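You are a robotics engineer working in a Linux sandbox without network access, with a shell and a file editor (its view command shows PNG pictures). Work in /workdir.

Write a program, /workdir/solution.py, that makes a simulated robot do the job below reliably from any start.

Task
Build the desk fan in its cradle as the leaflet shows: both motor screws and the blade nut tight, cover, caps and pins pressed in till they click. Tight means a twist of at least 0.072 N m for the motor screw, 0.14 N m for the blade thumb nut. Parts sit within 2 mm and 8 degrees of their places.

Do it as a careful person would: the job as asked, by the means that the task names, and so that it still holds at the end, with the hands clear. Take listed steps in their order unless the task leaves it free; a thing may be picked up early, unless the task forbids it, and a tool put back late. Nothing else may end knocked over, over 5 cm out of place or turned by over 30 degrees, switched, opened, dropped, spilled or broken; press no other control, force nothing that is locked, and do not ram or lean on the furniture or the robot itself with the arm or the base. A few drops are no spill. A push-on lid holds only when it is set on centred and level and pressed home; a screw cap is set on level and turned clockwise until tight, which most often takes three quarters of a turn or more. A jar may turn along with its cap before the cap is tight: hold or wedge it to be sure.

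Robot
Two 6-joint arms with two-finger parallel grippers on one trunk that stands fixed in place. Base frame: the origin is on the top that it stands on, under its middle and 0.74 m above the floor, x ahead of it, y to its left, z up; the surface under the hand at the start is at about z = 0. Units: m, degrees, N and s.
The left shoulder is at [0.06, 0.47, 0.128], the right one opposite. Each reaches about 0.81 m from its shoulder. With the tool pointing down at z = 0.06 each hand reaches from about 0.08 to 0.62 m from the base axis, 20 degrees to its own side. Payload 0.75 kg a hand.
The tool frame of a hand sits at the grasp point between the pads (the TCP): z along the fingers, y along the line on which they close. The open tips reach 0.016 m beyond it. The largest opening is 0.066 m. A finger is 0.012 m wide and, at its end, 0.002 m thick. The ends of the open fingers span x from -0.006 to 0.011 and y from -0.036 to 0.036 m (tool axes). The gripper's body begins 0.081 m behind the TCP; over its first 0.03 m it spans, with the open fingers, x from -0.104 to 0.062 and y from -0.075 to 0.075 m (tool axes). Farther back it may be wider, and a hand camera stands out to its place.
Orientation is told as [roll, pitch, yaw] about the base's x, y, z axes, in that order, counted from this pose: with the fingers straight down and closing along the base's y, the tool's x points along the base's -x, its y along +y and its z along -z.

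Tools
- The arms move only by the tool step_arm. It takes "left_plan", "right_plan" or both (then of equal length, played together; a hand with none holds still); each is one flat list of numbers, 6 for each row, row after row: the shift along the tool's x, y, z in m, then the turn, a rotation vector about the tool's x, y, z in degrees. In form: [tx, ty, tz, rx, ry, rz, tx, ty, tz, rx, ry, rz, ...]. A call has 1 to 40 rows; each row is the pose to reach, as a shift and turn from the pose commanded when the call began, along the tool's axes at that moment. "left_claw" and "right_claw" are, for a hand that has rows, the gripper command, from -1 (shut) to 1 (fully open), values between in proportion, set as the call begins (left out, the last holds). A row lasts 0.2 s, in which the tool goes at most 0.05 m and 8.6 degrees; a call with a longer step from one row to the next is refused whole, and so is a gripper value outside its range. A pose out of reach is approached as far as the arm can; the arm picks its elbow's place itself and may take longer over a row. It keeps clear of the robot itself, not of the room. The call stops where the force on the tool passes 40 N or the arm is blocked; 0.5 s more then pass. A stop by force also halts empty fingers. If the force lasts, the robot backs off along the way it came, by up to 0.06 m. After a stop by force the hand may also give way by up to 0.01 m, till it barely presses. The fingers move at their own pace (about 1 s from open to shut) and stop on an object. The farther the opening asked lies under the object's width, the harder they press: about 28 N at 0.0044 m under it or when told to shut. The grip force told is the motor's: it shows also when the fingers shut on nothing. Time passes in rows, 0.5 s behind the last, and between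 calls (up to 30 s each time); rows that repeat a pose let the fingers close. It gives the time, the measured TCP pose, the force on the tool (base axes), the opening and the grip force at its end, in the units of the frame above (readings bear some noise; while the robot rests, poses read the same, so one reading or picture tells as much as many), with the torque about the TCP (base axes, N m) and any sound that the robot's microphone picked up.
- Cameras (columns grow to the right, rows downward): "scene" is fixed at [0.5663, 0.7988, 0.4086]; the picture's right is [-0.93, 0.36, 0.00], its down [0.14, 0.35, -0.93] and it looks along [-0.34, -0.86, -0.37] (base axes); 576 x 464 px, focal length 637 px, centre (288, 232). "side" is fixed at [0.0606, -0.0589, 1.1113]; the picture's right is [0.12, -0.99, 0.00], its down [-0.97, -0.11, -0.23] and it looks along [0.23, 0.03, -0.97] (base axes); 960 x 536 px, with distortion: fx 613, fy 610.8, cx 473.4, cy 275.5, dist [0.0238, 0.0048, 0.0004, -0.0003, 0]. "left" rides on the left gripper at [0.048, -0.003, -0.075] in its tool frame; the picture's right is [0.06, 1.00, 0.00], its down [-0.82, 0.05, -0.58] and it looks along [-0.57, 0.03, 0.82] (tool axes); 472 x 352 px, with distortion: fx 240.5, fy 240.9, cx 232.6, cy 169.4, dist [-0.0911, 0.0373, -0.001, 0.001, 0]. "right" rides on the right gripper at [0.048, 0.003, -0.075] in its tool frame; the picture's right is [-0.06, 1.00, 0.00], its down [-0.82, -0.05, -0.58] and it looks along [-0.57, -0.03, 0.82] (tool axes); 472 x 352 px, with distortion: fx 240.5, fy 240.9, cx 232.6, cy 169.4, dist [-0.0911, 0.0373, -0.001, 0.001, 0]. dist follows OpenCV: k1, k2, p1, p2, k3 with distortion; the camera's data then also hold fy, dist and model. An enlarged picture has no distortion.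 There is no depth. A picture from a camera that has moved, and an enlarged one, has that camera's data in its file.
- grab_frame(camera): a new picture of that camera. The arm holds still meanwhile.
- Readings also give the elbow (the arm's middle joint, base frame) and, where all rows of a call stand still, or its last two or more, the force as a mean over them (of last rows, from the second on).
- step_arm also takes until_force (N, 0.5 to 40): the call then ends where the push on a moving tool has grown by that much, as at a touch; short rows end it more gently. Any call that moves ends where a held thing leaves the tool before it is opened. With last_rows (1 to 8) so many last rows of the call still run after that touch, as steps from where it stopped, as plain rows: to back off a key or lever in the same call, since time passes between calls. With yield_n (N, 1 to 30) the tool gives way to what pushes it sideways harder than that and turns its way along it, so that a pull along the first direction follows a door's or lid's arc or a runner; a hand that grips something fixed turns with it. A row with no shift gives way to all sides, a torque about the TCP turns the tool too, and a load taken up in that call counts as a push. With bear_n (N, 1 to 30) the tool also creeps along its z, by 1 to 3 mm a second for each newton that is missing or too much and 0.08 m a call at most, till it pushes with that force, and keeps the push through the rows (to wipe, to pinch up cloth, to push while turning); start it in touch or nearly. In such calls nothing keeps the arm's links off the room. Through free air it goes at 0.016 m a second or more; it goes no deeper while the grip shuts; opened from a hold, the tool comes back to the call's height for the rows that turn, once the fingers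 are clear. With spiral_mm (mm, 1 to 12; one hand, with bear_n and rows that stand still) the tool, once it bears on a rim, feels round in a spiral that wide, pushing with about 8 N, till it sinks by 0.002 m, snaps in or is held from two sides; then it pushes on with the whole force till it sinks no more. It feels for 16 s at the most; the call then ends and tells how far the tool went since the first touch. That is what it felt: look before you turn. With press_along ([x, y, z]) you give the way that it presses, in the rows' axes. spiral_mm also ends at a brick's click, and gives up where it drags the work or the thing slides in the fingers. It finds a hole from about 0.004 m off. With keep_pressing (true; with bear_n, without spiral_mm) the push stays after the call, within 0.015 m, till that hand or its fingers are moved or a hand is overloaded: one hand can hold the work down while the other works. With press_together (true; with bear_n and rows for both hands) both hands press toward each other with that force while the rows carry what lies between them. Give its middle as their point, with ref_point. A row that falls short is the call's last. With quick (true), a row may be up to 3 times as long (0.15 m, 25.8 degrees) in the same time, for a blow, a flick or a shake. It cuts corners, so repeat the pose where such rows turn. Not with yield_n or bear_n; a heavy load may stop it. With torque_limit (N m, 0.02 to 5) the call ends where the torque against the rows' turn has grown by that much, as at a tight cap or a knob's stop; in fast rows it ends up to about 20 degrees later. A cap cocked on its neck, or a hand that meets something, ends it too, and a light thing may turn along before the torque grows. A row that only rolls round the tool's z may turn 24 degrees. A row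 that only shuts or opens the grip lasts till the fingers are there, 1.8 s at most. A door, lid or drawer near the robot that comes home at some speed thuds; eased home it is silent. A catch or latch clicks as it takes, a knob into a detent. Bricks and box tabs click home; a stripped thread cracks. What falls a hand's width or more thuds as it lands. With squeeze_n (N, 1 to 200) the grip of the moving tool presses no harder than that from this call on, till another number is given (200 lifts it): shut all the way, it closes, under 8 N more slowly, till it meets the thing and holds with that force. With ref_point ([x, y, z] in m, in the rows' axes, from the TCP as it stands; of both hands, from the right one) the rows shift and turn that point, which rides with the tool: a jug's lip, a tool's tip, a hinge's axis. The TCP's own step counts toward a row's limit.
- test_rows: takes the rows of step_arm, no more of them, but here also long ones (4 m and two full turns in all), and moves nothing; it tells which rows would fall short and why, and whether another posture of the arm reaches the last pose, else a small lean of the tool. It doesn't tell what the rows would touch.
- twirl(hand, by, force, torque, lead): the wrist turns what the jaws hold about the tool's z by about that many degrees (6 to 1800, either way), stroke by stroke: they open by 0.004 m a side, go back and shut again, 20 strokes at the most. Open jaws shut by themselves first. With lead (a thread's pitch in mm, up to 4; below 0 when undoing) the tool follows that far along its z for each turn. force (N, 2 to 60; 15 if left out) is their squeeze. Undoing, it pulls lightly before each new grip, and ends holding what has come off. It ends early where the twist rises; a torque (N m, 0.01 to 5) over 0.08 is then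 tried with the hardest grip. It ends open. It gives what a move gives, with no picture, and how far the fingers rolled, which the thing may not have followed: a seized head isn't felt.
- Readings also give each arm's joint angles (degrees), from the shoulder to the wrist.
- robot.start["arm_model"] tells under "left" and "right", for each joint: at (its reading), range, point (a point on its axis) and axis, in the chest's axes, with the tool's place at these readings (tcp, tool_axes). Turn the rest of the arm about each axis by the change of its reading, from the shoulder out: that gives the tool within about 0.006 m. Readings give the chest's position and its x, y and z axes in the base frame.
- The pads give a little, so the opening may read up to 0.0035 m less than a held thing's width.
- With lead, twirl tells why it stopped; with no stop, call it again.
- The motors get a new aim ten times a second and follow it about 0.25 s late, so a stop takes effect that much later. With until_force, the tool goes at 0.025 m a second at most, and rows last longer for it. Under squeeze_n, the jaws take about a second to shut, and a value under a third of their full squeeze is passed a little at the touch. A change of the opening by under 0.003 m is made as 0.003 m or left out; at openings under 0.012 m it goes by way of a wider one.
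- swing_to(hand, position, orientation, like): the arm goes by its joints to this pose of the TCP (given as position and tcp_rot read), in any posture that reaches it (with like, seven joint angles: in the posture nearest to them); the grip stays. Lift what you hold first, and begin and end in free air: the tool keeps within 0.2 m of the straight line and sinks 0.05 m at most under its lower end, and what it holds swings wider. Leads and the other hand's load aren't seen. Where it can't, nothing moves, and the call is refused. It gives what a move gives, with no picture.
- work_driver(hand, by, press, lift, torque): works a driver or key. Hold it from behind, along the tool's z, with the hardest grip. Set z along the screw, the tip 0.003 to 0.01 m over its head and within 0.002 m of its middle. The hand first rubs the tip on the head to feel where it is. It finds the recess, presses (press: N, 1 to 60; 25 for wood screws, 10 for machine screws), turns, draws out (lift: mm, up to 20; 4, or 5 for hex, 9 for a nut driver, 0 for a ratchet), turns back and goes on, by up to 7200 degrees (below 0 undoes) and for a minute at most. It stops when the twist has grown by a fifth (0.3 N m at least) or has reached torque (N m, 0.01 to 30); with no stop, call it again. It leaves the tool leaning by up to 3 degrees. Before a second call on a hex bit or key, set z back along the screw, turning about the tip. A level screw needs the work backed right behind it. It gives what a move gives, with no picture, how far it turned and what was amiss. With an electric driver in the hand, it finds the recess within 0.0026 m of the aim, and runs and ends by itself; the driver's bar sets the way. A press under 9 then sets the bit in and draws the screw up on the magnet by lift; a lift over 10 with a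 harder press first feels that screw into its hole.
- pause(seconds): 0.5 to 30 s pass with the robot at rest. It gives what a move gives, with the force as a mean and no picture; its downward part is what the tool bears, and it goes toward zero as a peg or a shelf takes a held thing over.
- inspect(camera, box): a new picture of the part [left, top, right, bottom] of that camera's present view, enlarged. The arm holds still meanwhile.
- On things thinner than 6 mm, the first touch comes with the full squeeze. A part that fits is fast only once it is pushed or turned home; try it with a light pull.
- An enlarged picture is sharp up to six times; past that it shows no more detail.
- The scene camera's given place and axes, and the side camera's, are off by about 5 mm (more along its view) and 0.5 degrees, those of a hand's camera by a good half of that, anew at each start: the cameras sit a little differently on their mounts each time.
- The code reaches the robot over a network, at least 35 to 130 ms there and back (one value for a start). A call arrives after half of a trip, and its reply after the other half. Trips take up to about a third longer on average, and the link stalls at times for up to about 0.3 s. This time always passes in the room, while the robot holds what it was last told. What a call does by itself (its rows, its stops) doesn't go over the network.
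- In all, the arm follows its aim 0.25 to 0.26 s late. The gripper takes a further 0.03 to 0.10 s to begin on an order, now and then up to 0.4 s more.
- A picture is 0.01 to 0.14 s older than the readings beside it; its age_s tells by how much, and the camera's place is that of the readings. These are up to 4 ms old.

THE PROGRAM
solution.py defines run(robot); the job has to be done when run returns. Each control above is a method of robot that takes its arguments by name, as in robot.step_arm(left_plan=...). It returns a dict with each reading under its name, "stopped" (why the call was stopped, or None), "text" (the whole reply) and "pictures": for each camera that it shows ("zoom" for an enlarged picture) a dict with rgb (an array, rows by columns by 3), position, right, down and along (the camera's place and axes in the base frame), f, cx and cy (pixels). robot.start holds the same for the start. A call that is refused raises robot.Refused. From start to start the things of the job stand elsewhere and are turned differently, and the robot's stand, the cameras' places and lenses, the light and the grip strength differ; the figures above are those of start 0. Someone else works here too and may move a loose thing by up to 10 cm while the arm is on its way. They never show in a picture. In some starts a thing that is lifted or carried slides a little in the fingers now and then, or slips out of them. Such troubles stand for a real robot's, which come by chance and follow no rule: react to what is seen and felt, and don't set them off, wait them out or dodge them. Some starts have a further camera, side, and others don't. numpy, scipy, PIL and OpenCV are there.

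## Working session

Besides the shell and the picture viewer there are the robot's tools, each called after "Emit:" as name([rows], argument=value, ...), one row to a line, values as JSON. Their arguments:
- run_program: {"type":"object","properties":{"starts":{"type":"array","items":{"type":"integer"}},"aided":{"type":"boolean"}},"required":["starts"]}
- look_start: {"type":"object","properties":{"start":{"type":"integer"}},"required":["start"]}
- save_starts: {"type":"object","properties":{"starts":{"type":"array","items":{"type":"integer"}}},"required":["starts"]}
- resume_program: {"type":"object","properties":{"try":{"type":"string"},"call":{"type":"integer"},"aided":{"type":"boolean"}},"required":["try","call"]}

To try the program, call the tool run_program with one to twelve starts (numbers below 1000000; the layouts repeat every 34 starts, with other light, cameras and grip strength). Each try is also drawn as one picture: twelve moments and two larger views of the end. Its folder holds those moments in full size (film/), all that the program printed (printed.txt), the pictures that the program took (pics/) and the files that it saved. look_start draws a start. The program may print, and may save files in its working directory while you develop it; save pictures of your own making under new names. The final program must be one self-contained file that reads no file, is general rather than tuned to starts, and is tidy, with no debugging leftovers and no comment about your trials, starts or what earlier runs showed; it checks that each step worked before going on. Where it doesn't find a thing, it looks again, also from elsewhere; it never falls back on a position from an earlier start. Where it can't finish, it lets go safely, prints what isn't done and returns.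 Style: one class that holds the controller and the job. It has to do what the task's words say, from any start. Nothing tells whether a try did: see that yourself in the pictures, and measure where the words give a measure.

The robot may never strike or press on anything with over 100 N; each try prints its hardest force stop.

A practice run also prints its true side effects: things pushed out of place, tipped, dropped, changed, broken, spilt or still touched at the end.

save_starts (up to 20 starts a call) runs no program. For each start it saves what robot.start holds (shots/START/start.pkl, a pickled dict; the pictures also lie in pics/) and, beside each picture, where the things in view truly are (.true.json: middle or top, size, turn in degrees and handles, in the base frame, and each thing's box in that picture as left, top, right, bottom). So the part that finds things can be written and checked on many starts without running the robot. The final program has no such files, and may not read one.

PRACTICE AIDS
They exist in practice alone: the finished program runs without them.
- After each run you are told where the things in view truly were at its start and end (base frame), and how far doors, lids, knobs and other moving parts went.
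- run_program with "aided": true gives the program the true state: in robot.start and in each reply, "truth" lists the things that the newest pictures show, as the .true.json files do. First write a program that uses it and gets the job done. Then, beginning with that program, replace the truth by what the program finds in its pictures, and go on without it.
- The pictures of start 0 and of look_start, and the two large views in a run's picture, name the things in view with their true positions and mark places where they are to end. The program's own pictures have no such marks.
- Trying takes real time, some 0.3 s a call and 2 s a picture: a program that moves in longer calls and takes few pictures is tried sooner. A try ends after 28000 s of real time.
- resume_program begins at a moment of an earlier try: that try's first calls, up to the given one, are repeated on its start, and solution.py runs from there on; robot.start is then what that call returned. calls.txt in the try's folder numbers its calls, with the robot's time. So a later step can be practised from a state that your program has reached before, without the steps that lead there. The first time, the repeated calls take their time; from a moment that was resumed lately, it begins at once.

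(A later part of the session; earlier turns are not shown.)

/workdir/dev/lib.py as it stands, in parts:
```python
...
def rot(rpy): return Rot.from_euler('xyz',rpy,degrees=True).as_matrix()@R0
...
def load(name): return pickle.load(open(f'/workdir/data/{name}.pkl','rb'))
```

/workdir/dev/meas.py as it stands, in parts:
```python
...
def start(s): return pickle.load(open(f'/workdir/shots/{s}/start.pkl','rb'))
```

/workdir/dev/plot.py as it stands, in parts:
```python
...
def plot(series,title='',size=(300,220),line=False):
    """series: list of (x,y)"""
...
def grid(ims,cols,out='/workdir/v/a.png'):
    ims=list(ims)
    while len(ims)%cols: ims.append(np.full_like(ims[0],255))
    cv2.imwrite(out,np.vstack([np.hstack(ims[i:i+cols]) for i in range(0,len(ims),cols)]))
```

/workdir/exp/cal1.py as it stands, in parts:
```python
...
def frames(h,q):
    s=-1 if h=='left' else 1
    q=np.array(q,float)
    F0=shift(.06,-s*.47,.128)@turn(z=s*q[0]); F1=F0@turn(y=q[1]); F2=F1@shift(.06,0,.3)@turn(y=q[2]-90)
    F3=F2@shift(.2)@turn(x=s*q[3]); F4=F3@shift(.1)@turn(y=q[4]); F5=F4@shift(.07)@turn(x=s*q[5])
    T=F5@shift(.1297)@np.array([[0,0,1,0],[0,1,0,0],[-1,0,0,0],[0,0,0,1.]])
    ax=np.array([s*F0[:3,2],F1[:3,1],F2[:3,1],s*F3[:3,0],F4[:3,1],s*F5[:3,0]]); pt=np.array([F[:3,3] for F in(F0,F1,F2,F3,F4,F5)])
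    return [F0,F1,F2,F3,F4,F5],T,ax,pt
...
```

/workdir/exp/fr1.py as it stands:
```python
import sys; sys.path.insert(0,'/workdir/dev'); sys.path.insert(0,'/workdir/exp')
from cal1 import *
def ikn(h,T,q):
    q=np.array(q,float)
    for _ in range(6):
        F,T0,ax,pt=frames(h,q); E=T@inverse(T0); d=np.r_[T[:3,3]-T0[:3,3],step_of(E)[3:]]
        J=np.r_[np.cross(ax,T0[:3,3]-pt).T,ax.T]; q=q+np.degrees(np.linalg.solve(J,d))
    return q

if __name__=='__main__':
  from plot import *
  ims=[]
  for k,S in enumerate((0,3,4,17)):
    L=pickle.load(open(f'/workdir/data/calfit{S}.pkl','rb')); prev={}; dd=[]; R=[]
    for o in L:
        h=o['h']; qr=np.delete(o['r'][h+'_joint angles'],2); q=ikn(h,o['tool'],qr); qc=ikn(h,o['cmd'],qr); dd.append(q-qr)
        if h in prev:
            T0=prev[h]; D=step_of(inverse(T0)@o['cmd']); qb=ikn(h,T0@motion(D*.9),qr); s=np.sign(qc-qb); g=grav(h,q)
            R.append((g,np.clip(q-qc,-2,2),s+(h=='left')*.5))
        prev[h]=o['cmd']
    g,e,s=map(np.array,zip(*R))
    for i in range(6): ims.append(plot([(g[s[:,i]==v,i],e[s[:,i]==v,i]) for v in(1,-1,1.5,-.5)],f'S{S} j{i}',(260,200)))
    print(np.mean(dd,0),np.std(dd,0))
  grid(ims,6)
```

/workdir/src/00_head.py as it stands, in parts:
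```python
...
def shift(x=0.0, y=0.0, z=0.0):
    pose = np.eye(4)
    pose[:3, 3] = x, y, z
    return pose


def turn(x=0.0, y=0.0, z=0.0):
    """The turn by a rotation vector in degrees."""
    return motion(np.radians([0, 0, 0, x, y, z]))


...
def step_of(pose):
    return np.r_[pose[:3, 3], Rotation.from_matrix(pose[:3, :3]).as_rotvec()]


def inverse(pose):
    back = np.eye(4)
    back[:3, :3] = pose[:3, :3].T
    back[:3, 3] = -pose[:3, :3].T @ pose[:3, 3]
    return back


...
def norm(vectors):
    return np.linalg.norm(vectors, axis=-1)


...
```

View /workdir/v/a.png

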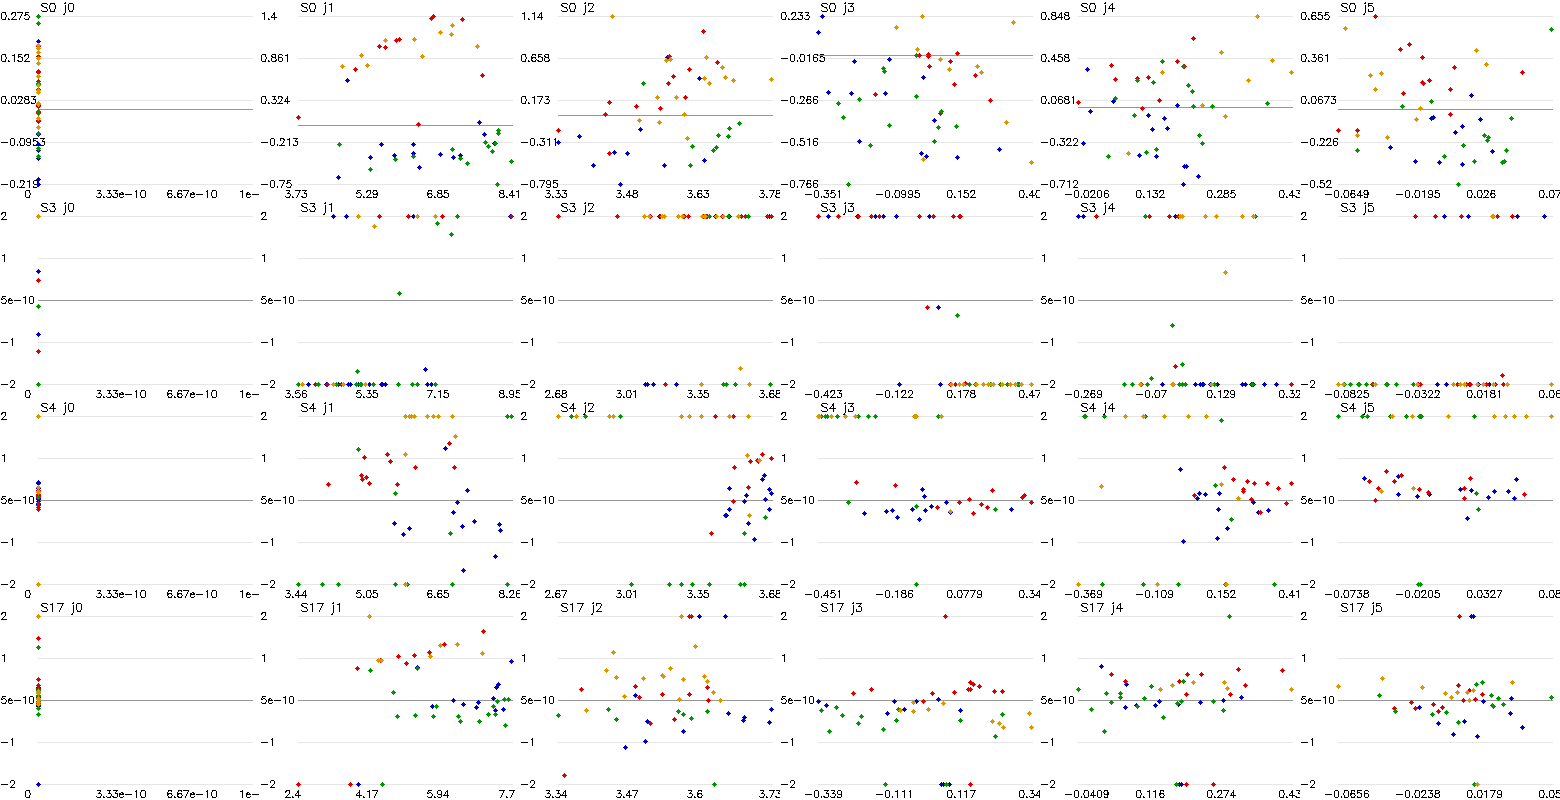

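```bash
cd /workdir; cat > exp/fr2.py <<'E'
import sys; sys.path.insert(0,'/workdir/dev'); sys.path.insert(0,'/workdir/exp')
from cal1 import *
for S in (3,4,17):
    L=pickle.load(open(f'/workdir/data/calfit{S}.pkl','rb'))
    print(S,[int(norm(o['tool'][:3,3]-o['cmd'][:3,3])*1000) for o in L])
E
python exp/fr2.py; ls runs; for d in runs/*start3 runs/*start4 runs/*start17; do echo $d; head -c 900 $d/printed.txt; done; head -c 1500 runs/*start3/calls.txt
```

```text
3 [2, 47, 27, 30, 85, 27, 31, 123, 101, 157, 42, 104, 52, 54, 81, 54, 59, 130, 72, 140, 142, 47, 37, 124, 38, 90, 163, 162, 135, 181, 7, 60, 80, 33, 135, 104, 105, 71, 169, 141, 143, 108, 146, 145, 103, 176, 146, 118, 7, 11, 10, 15, 51, 18, 31, 42, 41, 36, 11, 15]
4 [0, 8, 6, 1, 3, 54, 51, 37, 43, 105, 109, 76, 82, 77, 72, 56, 124, 147, 160, 93, 92, 119, 89, 150, 169, 216, 209, 208, 217, 188, 3, 3, 4, 6, 6, 4, 5, 5, 4, 8, 5, 2, 2, 1, 4, 4, 4, 4, 4, 6, 6, 5, 3, 11, 1, 8, 3, 4, 6, 6]
17 [2, 1, 8, 5, 3, 2, 3, 4, 0, 1, 3, 4, 2, 3, 9, 3, 2, 7, 2, 2, 4, 6, 5, 9, 2, 1, 5, 1, 72, 47, 2, 113, 56, 125, 180, 166, 4, 7, 7, 0, 3, 3, 1, 4, 8, 6, 2, 4, 9, 5, 2, 3, 1, 3, 4, 3, 1, 4, 4, 1]
002_start0
004_start0
005_start0
006_start0
007_start0
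008_start0
008_start17
008_start3
008_start4
runs/008_start3
STOP stopped in row 6 (right hand): the force on the tool passed its limit at 46 N (the readings are from after the stop); the commanded pose is now the measured one
runs/008_start4
STOP stopped in row 9 (left hand): the force on the tool passed its limit at 40 N (the readings are from after the stop); the commanded pose is now the measured one
runs/008_start17
STOP stopped in row 17 (right hand): the arm was blocked (upper arm on something outside); the commanded pose is now the measured one
1 1.8 s step_arm
2 3.6 s step_arm
3 7.4 s step_arm
4 7.5 s inspect
5 10.3 s step_arm
6 10.4 s inspect
7 11.1 s step_arm
8 11.2 s inspect
9 11.3 s inspect
10 12.1 s step_arm
11 12.1 s inspect
12 12.9 s step_arm
13 13.0 s inspect
14 17.1 s step_arm
15 17.2 s inspect
16 17.3 s inspect
17 18.1 s step_arm
18 18.8 s step_arm
19 18.9 s inspect
20 20.1 s step_arm
21 20.1 s inspect
22 22.1 s step_arm
23 22.2 s inspect
24 23.8 s step_arm
25 23.8 s inspect
26 23.9 s inspect
27 25.9 s step_arm
28 26.0 s inspect
29 28.9 s step_arm
30 29.0 s inspect
31 31.8 s step_arm
32 31.9 s inspect
33 31.9 s inspect
34 32.7 s step_arm
35 33.5 s step_arm
36 33.5 s inspect
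37 36.1 s step_arm
38 36.2 s inspect
39 38.4 s step_arm
40 38.4 s inspect
41 39.6 s step_arm
42 39.7 s inspect
43 39.8 s inspect
44 40.8 s step_arm
45 40.9 s inspect
46 42.3 s step_arm
47 42.4 s inspect
48 44.7 s step_arm
49 44.8 s inspect
50 44.9 s inspect
51 45.6 s step_arm
52 46.4 s step_arm
53 46.5 s inspect
54 49.0 s step_arm
55 49.0 s inspect
56 52.2 s step_arm
57 52.3 s inspect
58 56.0 s step_arm
59 56.0 s inspect
60 56.1 s inspect
61 57.6 s step_arm
62 57.7 s inspect
63 60.7 s step_arm
64 60.8 s inspect
65 65.8 s step_arm
66 65.8 s inspect
67 65.9 s inspect
68 66.7 s step_arm
69 67.5 s step_arm
70 67.5 s inspect
71 70.1 s step_arm
72 70.2 s inspect
73 74.1 s step_arm
74 74.2 s inspect
75 79.2 s step_arm
76 80.0 s step_arm
77 81.6 s pause
78 81.7 s inspect
79 82.9 s step_arm
80 84.4 s pause
81 84.5 s inspect
82 85.5 s step_arm
8
```

```bash
cd /workdir; cat > solution.py <<'E'
import sys,os; sys.path.insert(0,'/workdir/dev'); sys.path.insert(0,'/workdir/exp')
from fr1 import *
from lib import rot,rpy,T as TT
def run(robot):
    S=int(os.getcwd().split('start')[-1]); h='left'; log=[]
    st=SimpleNamespace(aim=TT(rot(robot.start[h+'_tcp_rot']),robot.start[h+'_position']),q=np.delete(robot.start[h+'_joint angles'],2))
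    def send(qs,tag,**kw):
        Ts=[frames(h,q)[1] for q in qs]; rows=[float(v) for X in Ts for v in step_of(inverse(st.aim)@X)*np.r_[1,1,1,[180/np.pi]*3]]
        r=robot.step_arm(left_plan=rows,**kw); st.aim=Ts[-1]; st.q=qs[-1]; note(r,tag); return r
    def note(r,tag):
        X=TT(rot(r[h+'_tcp_rot']),r[h+'_position']); q=ikn(h,X,np.delete(r[h+'_joint angles'],2))
        log.append(dict(tag=tag,qc=st.q.copy(),q=q,qr=np.delete(r[h+'_joint angles'],2),F=np.r_[r[h+'_contact_force'],r[h+'_wrist_torque']],t=r['clock'],X=X,stop=r['stopped']))
    q0=ikn(h,shift(.3175,.0,.16)@turn(z=-60)@DOWN,st.q); a=st.q.copy()
    send([a+(q0-a)*(i+1)/16 for i in range(16)],'go')
    for i in range(4): note(robot.pause(seconds=.5),'pause')
    for v in np.r_[np.arange(0,2.5,.1),np.arange(2.5,-1,-.1)]: send([q0+v*np.array([.4,1,1,1,1,1])],'ramp')
    rng=np.random.default_rng(0)
    for k in range(10):
        q1=q0+rng.normal(size=6)*1.5; send([q1],'jump'); note(robot.pause(seconds=.5),'pause')
        A=np.array([.5,1.3,.9,.6,.6,.6]); n=8 if k<5 else 14
        send([q1+A*(-1)**i*(1-i/n) for i in range(n)]+[q1],'dither%d'%n)
    pickle.dump(log,open(f'/workdir/data/fric{S}.pkl','wb'))
    print(robot.step_arm(left_plan=[0,0,0.002,0,0,0],until_force=3)['text'])
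E
```

```text
(no output)
```

Emit:
run_program(starts=[0,3])

```text
start 0: the program crashed; ended at 65 s after 72 calls; force stops 0; side effects: none; picture: runs/009_start0/film.png
truly, at the start (base frame, m): desk fan housing middle [0.263, 0.192, 0.024], turned 101.0 degrees; eared motor middle [0.438, 0.16, 0.023], turned -11.0 degrees; fan rotor middle [0.535, -0.416, 0.005], turned 44.0 degrees; battery pack middle [0.534, 0.258, 0.009], turned 134.0 degrees; speed board middle [0.357, -0.207, 0.014], turned 14.0 degrees; front guard middle [0.134, -0.222, 0.014], turned 123.0 degrees; motor screw middle [0.45, 0.055, 0.03], turned 0.0 degrees; motor screw middle [0.45, 0.015, 0.03], turned 0.0 degrees; push pin middle [0.408, -0.069, 0.005], turned 146.0 degrees; push pin middle [0.311, -0.096, 0.013], turned -54.0 degrees; push pin middle [0.332, -0.003, 0.013], turned 149.0 degrees; push pin middle [0.439, -0.101, 0.011], turned -13.0 degrees; blade thumb nut middle [0.415, 0.104, 0.007], turned -22.0 degrees; battery cover middle [0.307, -0.406, 0.01], turned 6.0 degrees; speed wheel cap middle [0.199, -0.36, 0.007], turned 158.0 degrees; hub cap middle [0.194, -0.486, 0.005], turned 43.0 degrees
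truly, at the end (base frame, m): desk fan housing middle [0.263, 0.192, 0.024], turned 101.0 degrees; eared motor middle [0.438, 0.16, 0.023], turned -11.0 degrees; fan rotor middle [0.535, -0.416, 0.005], turned 44.0 degrees; battery pack middle [0.534, 0.258, 0.009], turned 134.0 degrees; speed board middle [0.357, -0.207, 0.014], turned 14.0 degrees; front guard middle [0.134, -0.222, 0.014], turned 123.0 degrees; motor screw middle [0.45, 0.055, 0.03], turned 0.0 degrees; motor screw middle [0.45, 0.015, 0.03], turned 0.0 degrees; push pin middle [0.408, -0.069, 0.005], turned 146.0 degrees; push pin middle [0.311, -0.096, 0.013], turned -54.0 degrees; push pin middle [0.332, -0.003, 0.013], turned 149.0 degrees; push pin middle [0.439, -0.101, 0.011], turned -13.0 degrees; blade thumb nut middle [0.415, 0.104, 0.007], turned -22.0 degrees; battery cover middle [0.307, -0.406, 0.01], turned 6.0 degrees; speed wheel cap middle [0.199, -0.36, 0.007], turned 158.0 degrees; hub cap middle [0.194, -0.486, 0.005], turned 43.0 degrees
Traceback (most recent call last):
  File "solution.py", line 19, in run
    q1=q0+rng.normal(size=6)*1.5; send([q1],'jump'); note(robot.pause(seconds=.5),'pause')
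                                  ~~~~^^^^^^^^^^^^^
  File "solution.py", line 9, in send
    r=robot.step_arm(left_plan=rows,**kw); st.aim=Ts[-1]; st.q=qs[-1]; note(r,tag); return r
Refused: row 1 steps farther than a row can; nothing moved

start 3: the program crashed; ended at 62 s after 72 calls; force stops 0; side effects: none; picture: runs/009_start3/film.png
truly, at the start (base frame, m): desk fan housing middle [0.245, 0.151, 0.024], turned -88.0 degrees; eared motor middle [0.226, 0.296, 0.023], turned 30.0 degrees; fan rotor middle [0.548, -0.392, 0.005], turned 161.0 degrees; battery pack middle [0.511, 0.302, 0.009], turned 45.0 degrees; speed board middle [0.093, -0.159, 0.014], turned 66.0 degrees; front guard middle [0.26, -0.266, 0.014], turned 1.0 degrees; motor screw middle [0.4, 0.055, 0.03], turned 0.0 degrees; motor screw middle [0.4, 0.015, 0.03], turned 0.0 degrees; push pin middle [0.374, -0.239, 0.005], turned 40.0 degrees; push pin middle [0.343, -0.169, 0.005], turned -103.0 degrees; push pin middle [0.291, 0.016, 0.013], turned -44.0 degrees; push pin middle [0.465, -0.358, 0.005], turned -68.0 degrees; blade thumb nut middle [0.416, 0.192, 0.007], turned -46.0 degrees; battery cover middle [0.267, -0.4, 0.01], turned 0.0 degrees; hub cap middle [0.391, -0.377, 0.005], turned 110.0 degrees; electric cross screwdriver middle [0.262, 0.379, 0.159], turned 0.0 degrees
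truly, at the end (base frame, m): desk fan housing middle [0.245, 0.151, 0.024], turned -88.0 degrees; eared motor middle [0.226, 0.296, 0.023], turned 30.0 degrees; fan rotor middle [0.548, -0.392, 0.005], turned 161.0 degrees; battery pack middle [0.511, 0.302, 0.009], turned 45.0 degrees; speed board middle [0.093, -0.159, 0.014], turned 66.0 degrees; front guard middle [0.26, -0.266, 0.014], turned 1.0 degrees; motor screw middle [0.4, 0.055, 0.03], turned 0.0 degrees; motor screw middle [0.4, 0.015, 0.03], turned 0.0 degrees; push pin middle [0.374, -0.239, 0.005], turned 40.0 degrees; push pin middle [0.343, -0.169, 0.005], turned -103.0 degrees; push pin middle [0.291, 0.016, 0.013], turned -44.0 degrees; push pin middle [0.465, -0.358, 0.005], turned -68.0 degrees; blade thumb nut middle [0.416, 0.192, 0.007], turned -46.0 degrees; battery cover middle [0.267, -0.4, 0.01], turned 0.0 degrees; hub cap middle [0.391, -0.377, 0.005], turned 110.0 degrees; desk fan leaflet middle [0.571, -0.042, 0.133], turned -88.0 degrees
Traceback (most recent call last):
  File "solution.py", line 19, in run
    q1=q0+rng.normal(size=6)*1.5; send([q1],'jump'); note(robot.pause(seconds=.5),'pause')
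                                  ~~~~^^^^^^^^^^^^^
  File "solution.py", line 9, in send
    r=robot.step_arm(left_plan=rows,**kw); st.aim=Ts[-1]; st.q=qs[-1]; note(r,tag); return r
Refused: row 1 steps farther than a row can; nothing moved
```

```bash
cd /workdir; sed -i "s/send(\[q1\],'jump')/send([(st.q+q1)\/2,q1],'jump')/" solution.py
```

```text
(no output)
```

Emit:
run_program(starts=[0])

```text
start 0: the program ran to its end; ended at 108 s after 96 calls; force stops 0; side effects: none; picture: runs/010_start0/film.png
truly, at the start (base frame, m): desk fan housing middle [0.263, 0.192, 0.024], turned 101.0 degrees; eared motor middle [0.438, 0.16, 0.023], turned -11.0 degrees; fan rotor middle [0.535, -0.416, 0.005], turned 44.0 degrees; battery pack middle [0.534, 0.258, 0.009], turned 134.0 degrees; speed board middle [0.357, -0.207, 0.014], turned 14.0 degrees; front guard middle [0.134, -0.222, 0.014], turned 123.0 degrees; motor screw middle [0.45, 0.055, 0.03], turned 0.0 degrees; motor screw middle [0.45, 0.015, 0.03], turned 0.0 degrees; push pin middle [0.408, -0.069, 0.005], turned 146.0 degrees; push pin middle [0.311, -0.096, 0.013], turned -54.0 degrees; push pin middle [0.332, -0.003, 0.013], turned 149.0 degrees; push pin middle [0.439, -0.101, 0.011], turned -13.0 degrees; blade thumb nut middle [0.415, 0.104, 0.007], turned -22.0 degrees; battery cover middle [0.307, -0.406, 0.01], turned 6.0 degrees; speed wheel cap middle [0.199, -0.36, 0.007], turned 158.0 degrees; hub cap middle [0.194, -0.486, 0.005], turned 43.0 degrees
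truly, at the end (base frame, m): desk fan housing middle [0.263, 0.192, 0.024], turned 101.0 degrees; eared motor middle [0.438, 0.16, 0.023], turned -11.0 degrees; fan rotor middle [0.535, -0.416, 0.005], turned 44.0 degrees; battery pack middle [0.534, 0.258, 0.009], turned 134.0 degrees; speed board middle [0.357, -0.207, 0.014], turned 14.0 degrees; front guard middle [0.134, -0.222, 0.014], turned 123.0 degrees; motor screw middle [0.45, 0.055, 0.03], turned 0.0 degrees; motor screw middle [0.45, 0.015, 0.03], turned 0.0 degrees; push pin middle [0.408, -0.069, 0.005], turned 146.0 degrees; push pin middle [0.311, -0.096, 0.013], turned -54.0 degrees; push pin middle [0.332, -0.003, 0.013], turned 149.0 degrees; push pin middle [0.439, -0.101, 0.011], turned -13.0 degrees; blade thumb nut middle [0.415, 0.104, 0.007], turned -22.0 degrees; battery cover middle [0.307, -0.406, 0.01], turned 6.0 degrees; speed wheel cap middle [0.199, -0.36, 0.007], turned 158.0 degrees; hub cap middle [0.194, -0.486, 0.005], turned 43.0 degrees
clock: 107.6
left_position: [0.3329, 0.0026, 0.1474]
left_tcp_rot: [-0.7, -0.2, -59.1]
left_contact_force: [7.9, -13.2, 4.3]
left_wrist_torque: [0.26, 0.27, -0.03]
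left_width: 0.066
left_finger_force: 0.0
left_joint angles: [59.5, 41.2, 0.0, 42.5, 0.8, 96.1, 0.4]
left_elbow: [0.183, 0.261, 0.314]
right_position: [0.316, -0.1582, 0.2168]
right_tcp_rot: [-0.7, 0.4, 0.4]
right_contact_force: [0.5, -0.7, 0.0]
right_wrist_torque: [-0.11, 0.06, 0.0]
right_width: 0.066
right_finger_force: 0.0
right_joint angles: [50.7, 9.1, 0.0, 80.6, -0.1, 91.1, 50.2]
right_elbow: [0.1268, -0.3879, 0.415]
left joints allow a turn about the tool's z of: [170.0, -170.0]
chest position: [-0.0001, 0.0, 0.128]
chest axes: [[1.0, 0.0, 0.0], [0.0, 1.0, 0.0], [0.0, 0.0, 1.0]]
stopped in row 1 (left hand): the force on the tool changed by as much as was asked; the commanded pose now lies on the row's line, as far along as the tool got
```

```bash
cd /workdir; cat > exp/fr3.py <<'E'
import sys; sys.path.insert(0,'/workdir/dev'); sys.path.insert(0,'/workdir/exp')
from fr1 import *; from plot import *
L=pickle.load(open('/workdir/data/fric0.pkl','rb')); ims=[]
for o in L:
    F,T0,ax,pt=frames('left',o['q']); o['J']=np.r_[np.cross(ax,T0[:3,3]-pt).T,ax.T]; o['tau']=o['J'].T@o['F']
R=[o for o in L if o['tag']=='ramp']; qc=np.array([o['qc'] for o in R]); q=np.array([o['q'] for o in R])
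for i in range(6): ims.append(plot([(qc[:,i]-qc[0,i],q[:,i]-qc[0,i])],f'ramp j{i}',(260,220),True))
for i in range(6): ims.append(plot([([o['q'][i]-o['qc'][i] for o in L],[o['tau'][i] for o in L])],f'tau j{i}',(260,220)))
grid(ims,6)
for o in L:
    if o['tag']!='ramp': print(o['tag'],round(o['t'],1),np.round(o['q']-o['qc'],2),np.round((o['X'][:3,3]-frames('left',o['qc'])[1][:3,3])*1000,1))
E
python exp/fr3.py
```

```text
go 3.9 [ 0.07  0.36 -0.67 -0.1   0.41  0.56] [-0.  -0.7  0.1]
pause 5.0 [ 0.04  0.53 -0.64 -0.1   0.2   0.43] [ 0.6 -1.2 -1.7]
pause 6.0 [ 0.04  0.53 -0.64 -0.1   0.2   0.43] [ 0.6 -1.2 -1.7]
pause 7.1 [ 0.04  0.5  -0.58 -0.1   0.18  0.42] [ 0.6 -1.1 -1.7]
pause 8.2 [ 0.03  0.51 -0.58 -0.1   0.17  0.31] [ 0.7 -1.1 -1.8]
jump 57.0 [-0.17  0.93 -0.78 -0.45  0.3   0.04] [ 3.5  0.1 -4.7]
pause 58.1 [-0.16  0.86 -0.63 -0.45  0.22  0.05] [ 3.3  0.2 -4.8]
dither8 60.5 [-0.17  0.98 -0.3  -0.22  0.37  0.27] [ 2.   1.1 -7.6]
jump 61.5 [-1.6   0.02 -0.58  0.06  0.61  0.96] [12.9  7.5  2.9]
pause 62.5 [-1.54  0.13 -0.79 -0.25  0.73  0.98] [13.4  7.5  3. ]
dither8 64.9 [-1.46  0.15 -0.24 -0.43  0.56  1.04] [12.9  8.3 -0.1]
jump 65.9 [-0.25  1.78 -0.94 -0.14  0.59  0.07] [  3.3   0.2 -12. ]
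pause 67.0 [-0.16  1.86 -1.33 -0.14  0.8   0.07] [  2.7  -0.6 -10.7]
dither8 69.4 [ 0.1   1.03 -0.07 -0.14  0.17  0.03] [-0.2 -0.5 -9.4]
jump 70.4 [-0.67 -0.42 -0.69 -0.45  0.27  0.61] [7.4 2.9 7.5]
pause 71.4 [-0.67 -0.31 -0.78 -0.45  0.35  0.71] [7.4 2.9 7. ]
dither8 73.8 [-0.69  0.59 -0.15 -0.3   0.01  0.71] [ 6.9  3.  -4.8]
jump 74.8 [-0.98  1.88 -0.48 -0.22  0.52  0.74] [  9.    4.4 -15.3]
pause 75.9 [-0.97  1.82 -0.53 -0.33  0.54  0.63] [  9.3   4.5 -14.4]
dither8 78.3 [-0.8   1.14 -0.58 -0.47  0.39  0.89] [ 8.5  3.6 -7.7]
jump 79.3 [ 0.16  1.16 -0.04 -0.38 -0.11 -0.03] [  0.4  -1.  -10.7]
pause 80.3 [ 0.18  1.14 -0.05 -0.38 -0.07 -0.01] [  0.2  -1.  -10.4]
dither14 83.9 [-0.09  0.6  -0.76 -0.2   0.57 -0.34] [ 1.5  0.4 -1.7]
jump 84.9 [ 0.02  0.48 -0.45 -0.46  0.27 -0.34] [ 1.5  0.2 -2.3]
pause 86.0 [ 0.02  0.48 -0.39 -0.46  0.23 -0.34] [ 1.5  0.2 -2.5]
dither14 89.6 [ 0.16  0.44 -0.77 -0.17  0.51  0.24] [-0.5 -1.  -0.1]
jump 90.5 [-1.34 -0.37 -0.55 -0.26  0.34  0.7 ] [11.9  5.9  6.2]
pause 91.6 [-1.32 -0.38 -0.52 -0.36  0.32  0.71] [12.   6.   6.1]
dither14 95.2 [-1.13  0.49 -0.42 -0.42  0.47  1.37] [10.4  5.7 -2.4]
jump 96.2 [-1.85  0.03 -0.84 -0.45  1.31  2.61] [15.7 10.6  4.2]
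pause 97.3 [-1.87  0.14 -0.99 -0.45  1.36  2.59] [16.  10.4  4. ]
dither14 100.9 [-1.77  0.75 -0.98 -0.57  1.01  1.68] [16.2  9.  -1.8]
jump 101.9 [-0.05  1.34 -0.55 -0.34  0.44  0.09] [ 1.6  0.4 -9.8]
pause 102.9 [-0.05  1.36 -0.55 -0.24  0.42 -0.01] [  1.4   0.2 -10. ]
dither14 106.5 [ 0.09  0.53 -0.38 -0.34  0.39  0.13] [ 0.2  0.2 -3. ]
```

View /workdir/v/a.png

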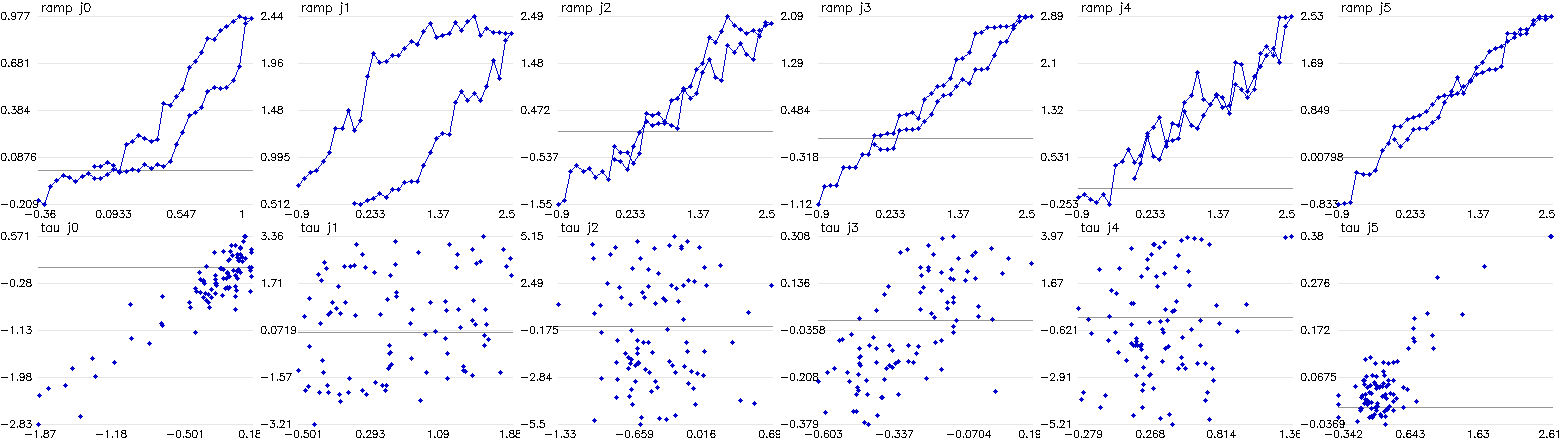

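```bash
cd /workdir; cat > solution.py <<'E'
import sys,os; sys.path.insert(0,'/workdir/dev'); sys.path.insert(0,'/workdir/exp')
from fr1 import *
from lib import rot,rpy,T as TT
def qest(h,X,qr):
    F,T0,ax,pt=frames(h,qr); d=np.r_[X[:3,3]-T0[:3,3],step_of(X@inverse(T0))[3:]]; J=np.r_[np.cross(ax,T0[:3,3]-pt).T,ax.T]
    w=1/np.r_[[.1e-3]*3,[5e-4]*3]; A=np.r_[J*w[:,None],np.eye(6)/5e-4]
    return qr+np.degrees(np.linalg.lstsq(A,np.r_[d*w,np.zeros(6)],rcond=None)[0])
def run(robot):
    S=int(os.getcwd().split('start')[-1]); log=[]
    A={h:SimpleNamespace(aim=TT(rot(robot.start[h+'_tcp_rot']),robot.start[h+'_position']),q=np.delete(robot.start[h+'_joint angles'],2)) for h in HANDS}
    def send(Q,tag,**kw):
        for h,qs in Q.items():
            st=A[h]; Ts=[frames(h,q)[1] for q in qs]; kw[h+'_plan']=[float(v) for X in Ts for v in step_of(inverse(st.aim)@X)*np.r_[1,1,1,[180/np.pi]*3]]; st.aim=Ts[-1]; st.q=qs[-1]
        r=robot.step_arm(**kw); note(r,tag); return r
    def note(r,tag):
      for h in HANDS:
        X=TT(rot(r[h+'_tcp_rot']),r[h+'_position']); qr=np.delete(r[h+'_joint angles'],2)
        log.append(dict(h=h,tag=tag,qc=A[h].q.copy(),q=qest(h,X,qr),qr=qr,F=np.r_[r[h+'_contact_force'],r[h+'_wrist_torque']],t=r['clock'],X=X,stop=r['stopped']))
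    goal={'left':ikn('left',shift(.2,.15,.2)@turn(z=-60)@DOWN,A['left'].q),'right':ikn('right',shift(.42,-.17,.14)@turn(z=10)@DOWN,A['right'].q)}
    def go(G,tag,n): send({h:[A[h].q+(G[h]-A[h].q)*(i+1)/n for i in range(n)] for h in HANDS},tag)
    go(goal,'go',16)
    for v in np.r_[np.arange(0,3,.1),np.arange(3,-.5,-.1)]: go({h:goal[h]+v*np.array([.4,1,-1,1,1,1]) for h in HANDS},'ramp',1)
    rng=np.random.default_rng(0)
    for k in range(24):
        go({h:goal[h]+rng.normal(size=6)*1.5 for h in HANDS},'jump',3); note(robot.pause(seconds=.5),'pause')
        if k%2:
            D=np.array([.4,1.5,1.2,.6,.6,.6]); n=14
            send({h:[A[h].q+D*(-1)**i*(1-i/n) for i in range(n)]+[A[h].q] for h in HANDS},'dither')
    pickle.dump(log,open(f'/workdir/data/fric{S}.pkl','wb'))
E
```

```text
(no output)
```

Emit:
run_program(starts=[0,4])

```text
start 0: the program ran to its end; ended at 153 s after 126 calls; force stops 0; side effects: none; picture: runs/011_start0/film.png
truly, at the start (base frame, m): desk fan housing middle [0.263, 0.192, 0.024], turned 101.0 degrees; eared motor middle [0.438, 0.16, 0.023], turned -11.0 degrees; fan rotor middle [0.535, -0.416, 0.005], turned 44.0 degrees; battery pack middle [0.534, 0.258, 0.009], turned 134.0 degrees; speed board middle [0.357, -0.207, 0.014], turned 14.0 degrees; front guard middle [0.134, -0.222, 0.014], turned 123.0 degrees; motor screw middle [0.45, 0.055, 0.03], turned 0.0 degrees; motor screw middle [0.45, 0.015, 0.03], turned 0.0 degrees; push pin middle [0.408, -0.069, 0.005], turned 146.0 degrees; push pin middle [0.311, -0.096, 0.013], turned -54.0 degrees; push pin middle [0.332, -0.003, 0.013], turned 149.0 degrees; push pin middle [0.439, -0.101, 0.011], turned -13.0 degrees; blade thumb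 nut middle [0.415, 0.104, 0.007], turned -22.0 degrees; battery cover middle [0.307, -0.406, 0.01], turned 6.0 degrees; speed wheel cap middle [0.199, -0.36, 0.007], turned 158.0 degrees; hub cap middle [0.194, -0.486, 0.005], turned 43.0 degrees
truly, at the end (base frame, m): desk fan housing middle [0.263, 0.192, 0.024], turned 101.0 degrees; eared motor middle [0.438, 0.16, 0.023], turned -11.0 degrees; fan rotor middle [0.535, -0.416, 0.005], turned 44.0 degrees; battery pack middle [0.534, 0.258, 0.009], turned 134.0 degrees; speed board middle [0.357, -0.207, 0.014], turned 14.0 degrees; front guard middle [0.134, -0.222, 0.014], turned 123.0 degrees; motor screw middle [0.45, 0.055, 0.03], turned 0.0 degrees; motor screw middle [0.45, 0.015, 0.03], turned 0.0 degrees; push pin middle [0.408, -0.069, 0.005], turned 146.0 degrees; push pin middle [0.311, -0.096, 0.013], turned -54.0 degrees; push pin middle [0.332, -0.003, 0.013], turned 149.0 degrees; push pin middle [0.439, -0.101, 0.011], turned -13.0 degrees; blade thumb nut middle [0.415, 0.104, 0.007], turned -22.0 degrees; battery cover middle [0.307, -0.406, 0.01], turned 6.0 degrees; speed wheel cap middle [0.199, -0.36, 0.007], turned 158.0 degrees; hub cap middle [0.194, -0.486, 0.005], turned 43.0 degrees

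start 4: the program ran to its end; ended at 155 s after 126 calls; force stops 0; side effects: none; picture: runs/011_start4/film.png
truly, at the start (base frame, m): desk fan housing middle [0.255, 0.249, 0.024], turned 52.0 degrees; eared motor middle [0.213, 0.005, 0.023], turned 113.0 degrees; fan rotor middle [0.503, -0.311, 0.005], turned 28.0 degrees; battery pack middle [0.431, 0.301, 0.009], turned 33.0 degrees; speed board middle [0.115, -0.357, 0.014], turned 12.0 degrees; front guard middle [0.32, -0.301, 0.014], turned -87.0 degrees; motor screw middle [0.45, 0.105, 0.03], turned 0.0 degrees; motor screw middle [0.45, 0.065, 0.03], turned 0.0 degrees; push pin middle [0.387, -0.179, 0.005], turned -43.0 degrees; push pin middle [0.313, -0.06, 0.013], turned 67.0 degrees; push pin middle [0.213, -0.162, 0.005], turned -69.0 degrees; push pin middle [0.466, 0.215, 0.005], turned 54.0 degrees; blade thumb nut middle [0.428, 0.187, 0.007], turned 115.0 degrees; battery cover middle [0.5, -0.484, 0.01], turned -109.0 degrees; speed wheel cap middle [0.312, -0.473, 0.007], turned 66.0 degrees; hub cap middle [0.214, -0.469, 0.005], turned 53.0 degrees
truly, at the end (base frame, m): desk fan housing middle [0.255, 0.249, 0.024], turned 52.0 degrees; eared motor middle [0.213, 0.005, 0.023], turned 113.0 degrees; fan rotor middle [0.503, -0.311, 0.005], turned 28.0 degrees; battery pack middle [0.431, 0.301, 0.009], turned 33.0 degrees; speed board middle [0.115, -0.357, 0.014], turned 12.0 degrees; front guard middle [0.32, -0.301, 0.014], turned -87.0 degrees; motor screw middle [0.45, 0.105, 0.03], turned 0.0 degrees; motor screw middle [0.45, 0.065, 0.03], turned 0.0 degrees; push pin middle [0.387, -0.179, 0.005], turned -43.0 degrees; push pin middle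 [0.313, -0.06, 0.013], turned 67.0 degrees; push pin middle [0.213, -0.162, 0.005], turned -69.0 degrees; push pin middle [0.466, 0.215, 0.005], turned 54.0 degrees; blade thumb nut middle [0.428, 0.187, 0.007], turned 115.0 degrees; battery cover middle [0.5, -0.484, 0.01], turned -109.0 degrees; speed wheel cap middle [0.312, -0.473, 0.007], turned 66.0 degrees; hub cap middle [0.214, -0.469, 0.005], turned 53.0 degrees
```

```bash
cd /workdir; cat > exp/fr3.py <<'E'
import sys; sys.path.insert(0,'/workdir/dev'); sys.path.insert(0,'/workdir/exp')
from fr1 import *; from plot import *
ims=[]
for S in(0,4):
  LL=pickle.load(open(f'/workdir/data/fric{S}.pkl','rb'))
  RR=[[o for o in LL if o['tag']=='ramp' and o['h']==h] for h in HANDS]
  for i in range(6): ims.append(plot([([o['qc'][i]-R[0]['qc'][i] for o in R],[o['q'][i]-R[0]['qc'][i] for o in R]) for R in RR],f'ramp j{i}',(260,220),True))
  for i in range(6):
    ser=[]
    for h in HANDS:
        L=[o for o in LL if o['h']==h]; k=[n for n,o in enumerate(L) if o['tag']=='pause']
        ser.append(([L[n]['qc'][i]-L[n-2]['q'][i] for n in k],[L[n]['q'][i]-L[n]['qc'][i] for n in k]))
    ims.append(plot(ser,f'jump j{i}',(260,220)))
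  for h in HANDS:
    L=[o for o in LL if o['h']==h]; D=np.array([o['q']-o['qc'] for o in L if o['tag']=='dither']); P=np.array([o['X'][:3,3]-frames(h,o['qc'])[1][:3,3] for o in L if o['tag']=='dither'])*1000
    print(S,h,'dither',D.mean(0),D.std(0),P.mean(0),P.std(0))
    print('   creep',np.std([L[n]['X'][:3,3]-L[n-1]['X'][:3,3] for n,o in enumerate(L) if o['tag']=='pause'],0)*1000)
grid(ims,6)
E
python exp/fr3.py
```

```text
0 left dither [ 0.109  0.001  0.222 -0.304 -0.127  0.033] [0.065 0.126 0.13  0.059 0.118 0.118] [ 0.078  0.711 -1.249] [0.369 0.624 0.648]
   creep [0.151 0.241 0.376]
0 right dither [-0.047  0.497 -0.081  0.198  0.136 -0.132] [0.063 0.109 0.15  0.057 0.176 0.104] [-0.415  0.065 -3.73 ] [0.542 0.456 1.058]
   creep [0.499 0.472 0.564]
4 left dither [ 0.124  0.175 -0.055 -0.295  0.093  0.132] [0.084 0.145 0.23  0.071 0.108 0.156] [ 0.211  0.144 -0.824] [0.505 0.819 0.973]
   creep [0.388 0.372 0.597]
4 right dither [-0.128  0.298 -0.034  0.373  0.086 -0.253] [0.085 0.177 0.248 0.083 0.168 0.09 ] [-0.381 -0.01  -2.297] [0.893 0.666 1.546]
   creep [0.401 0.318 0.553]
```

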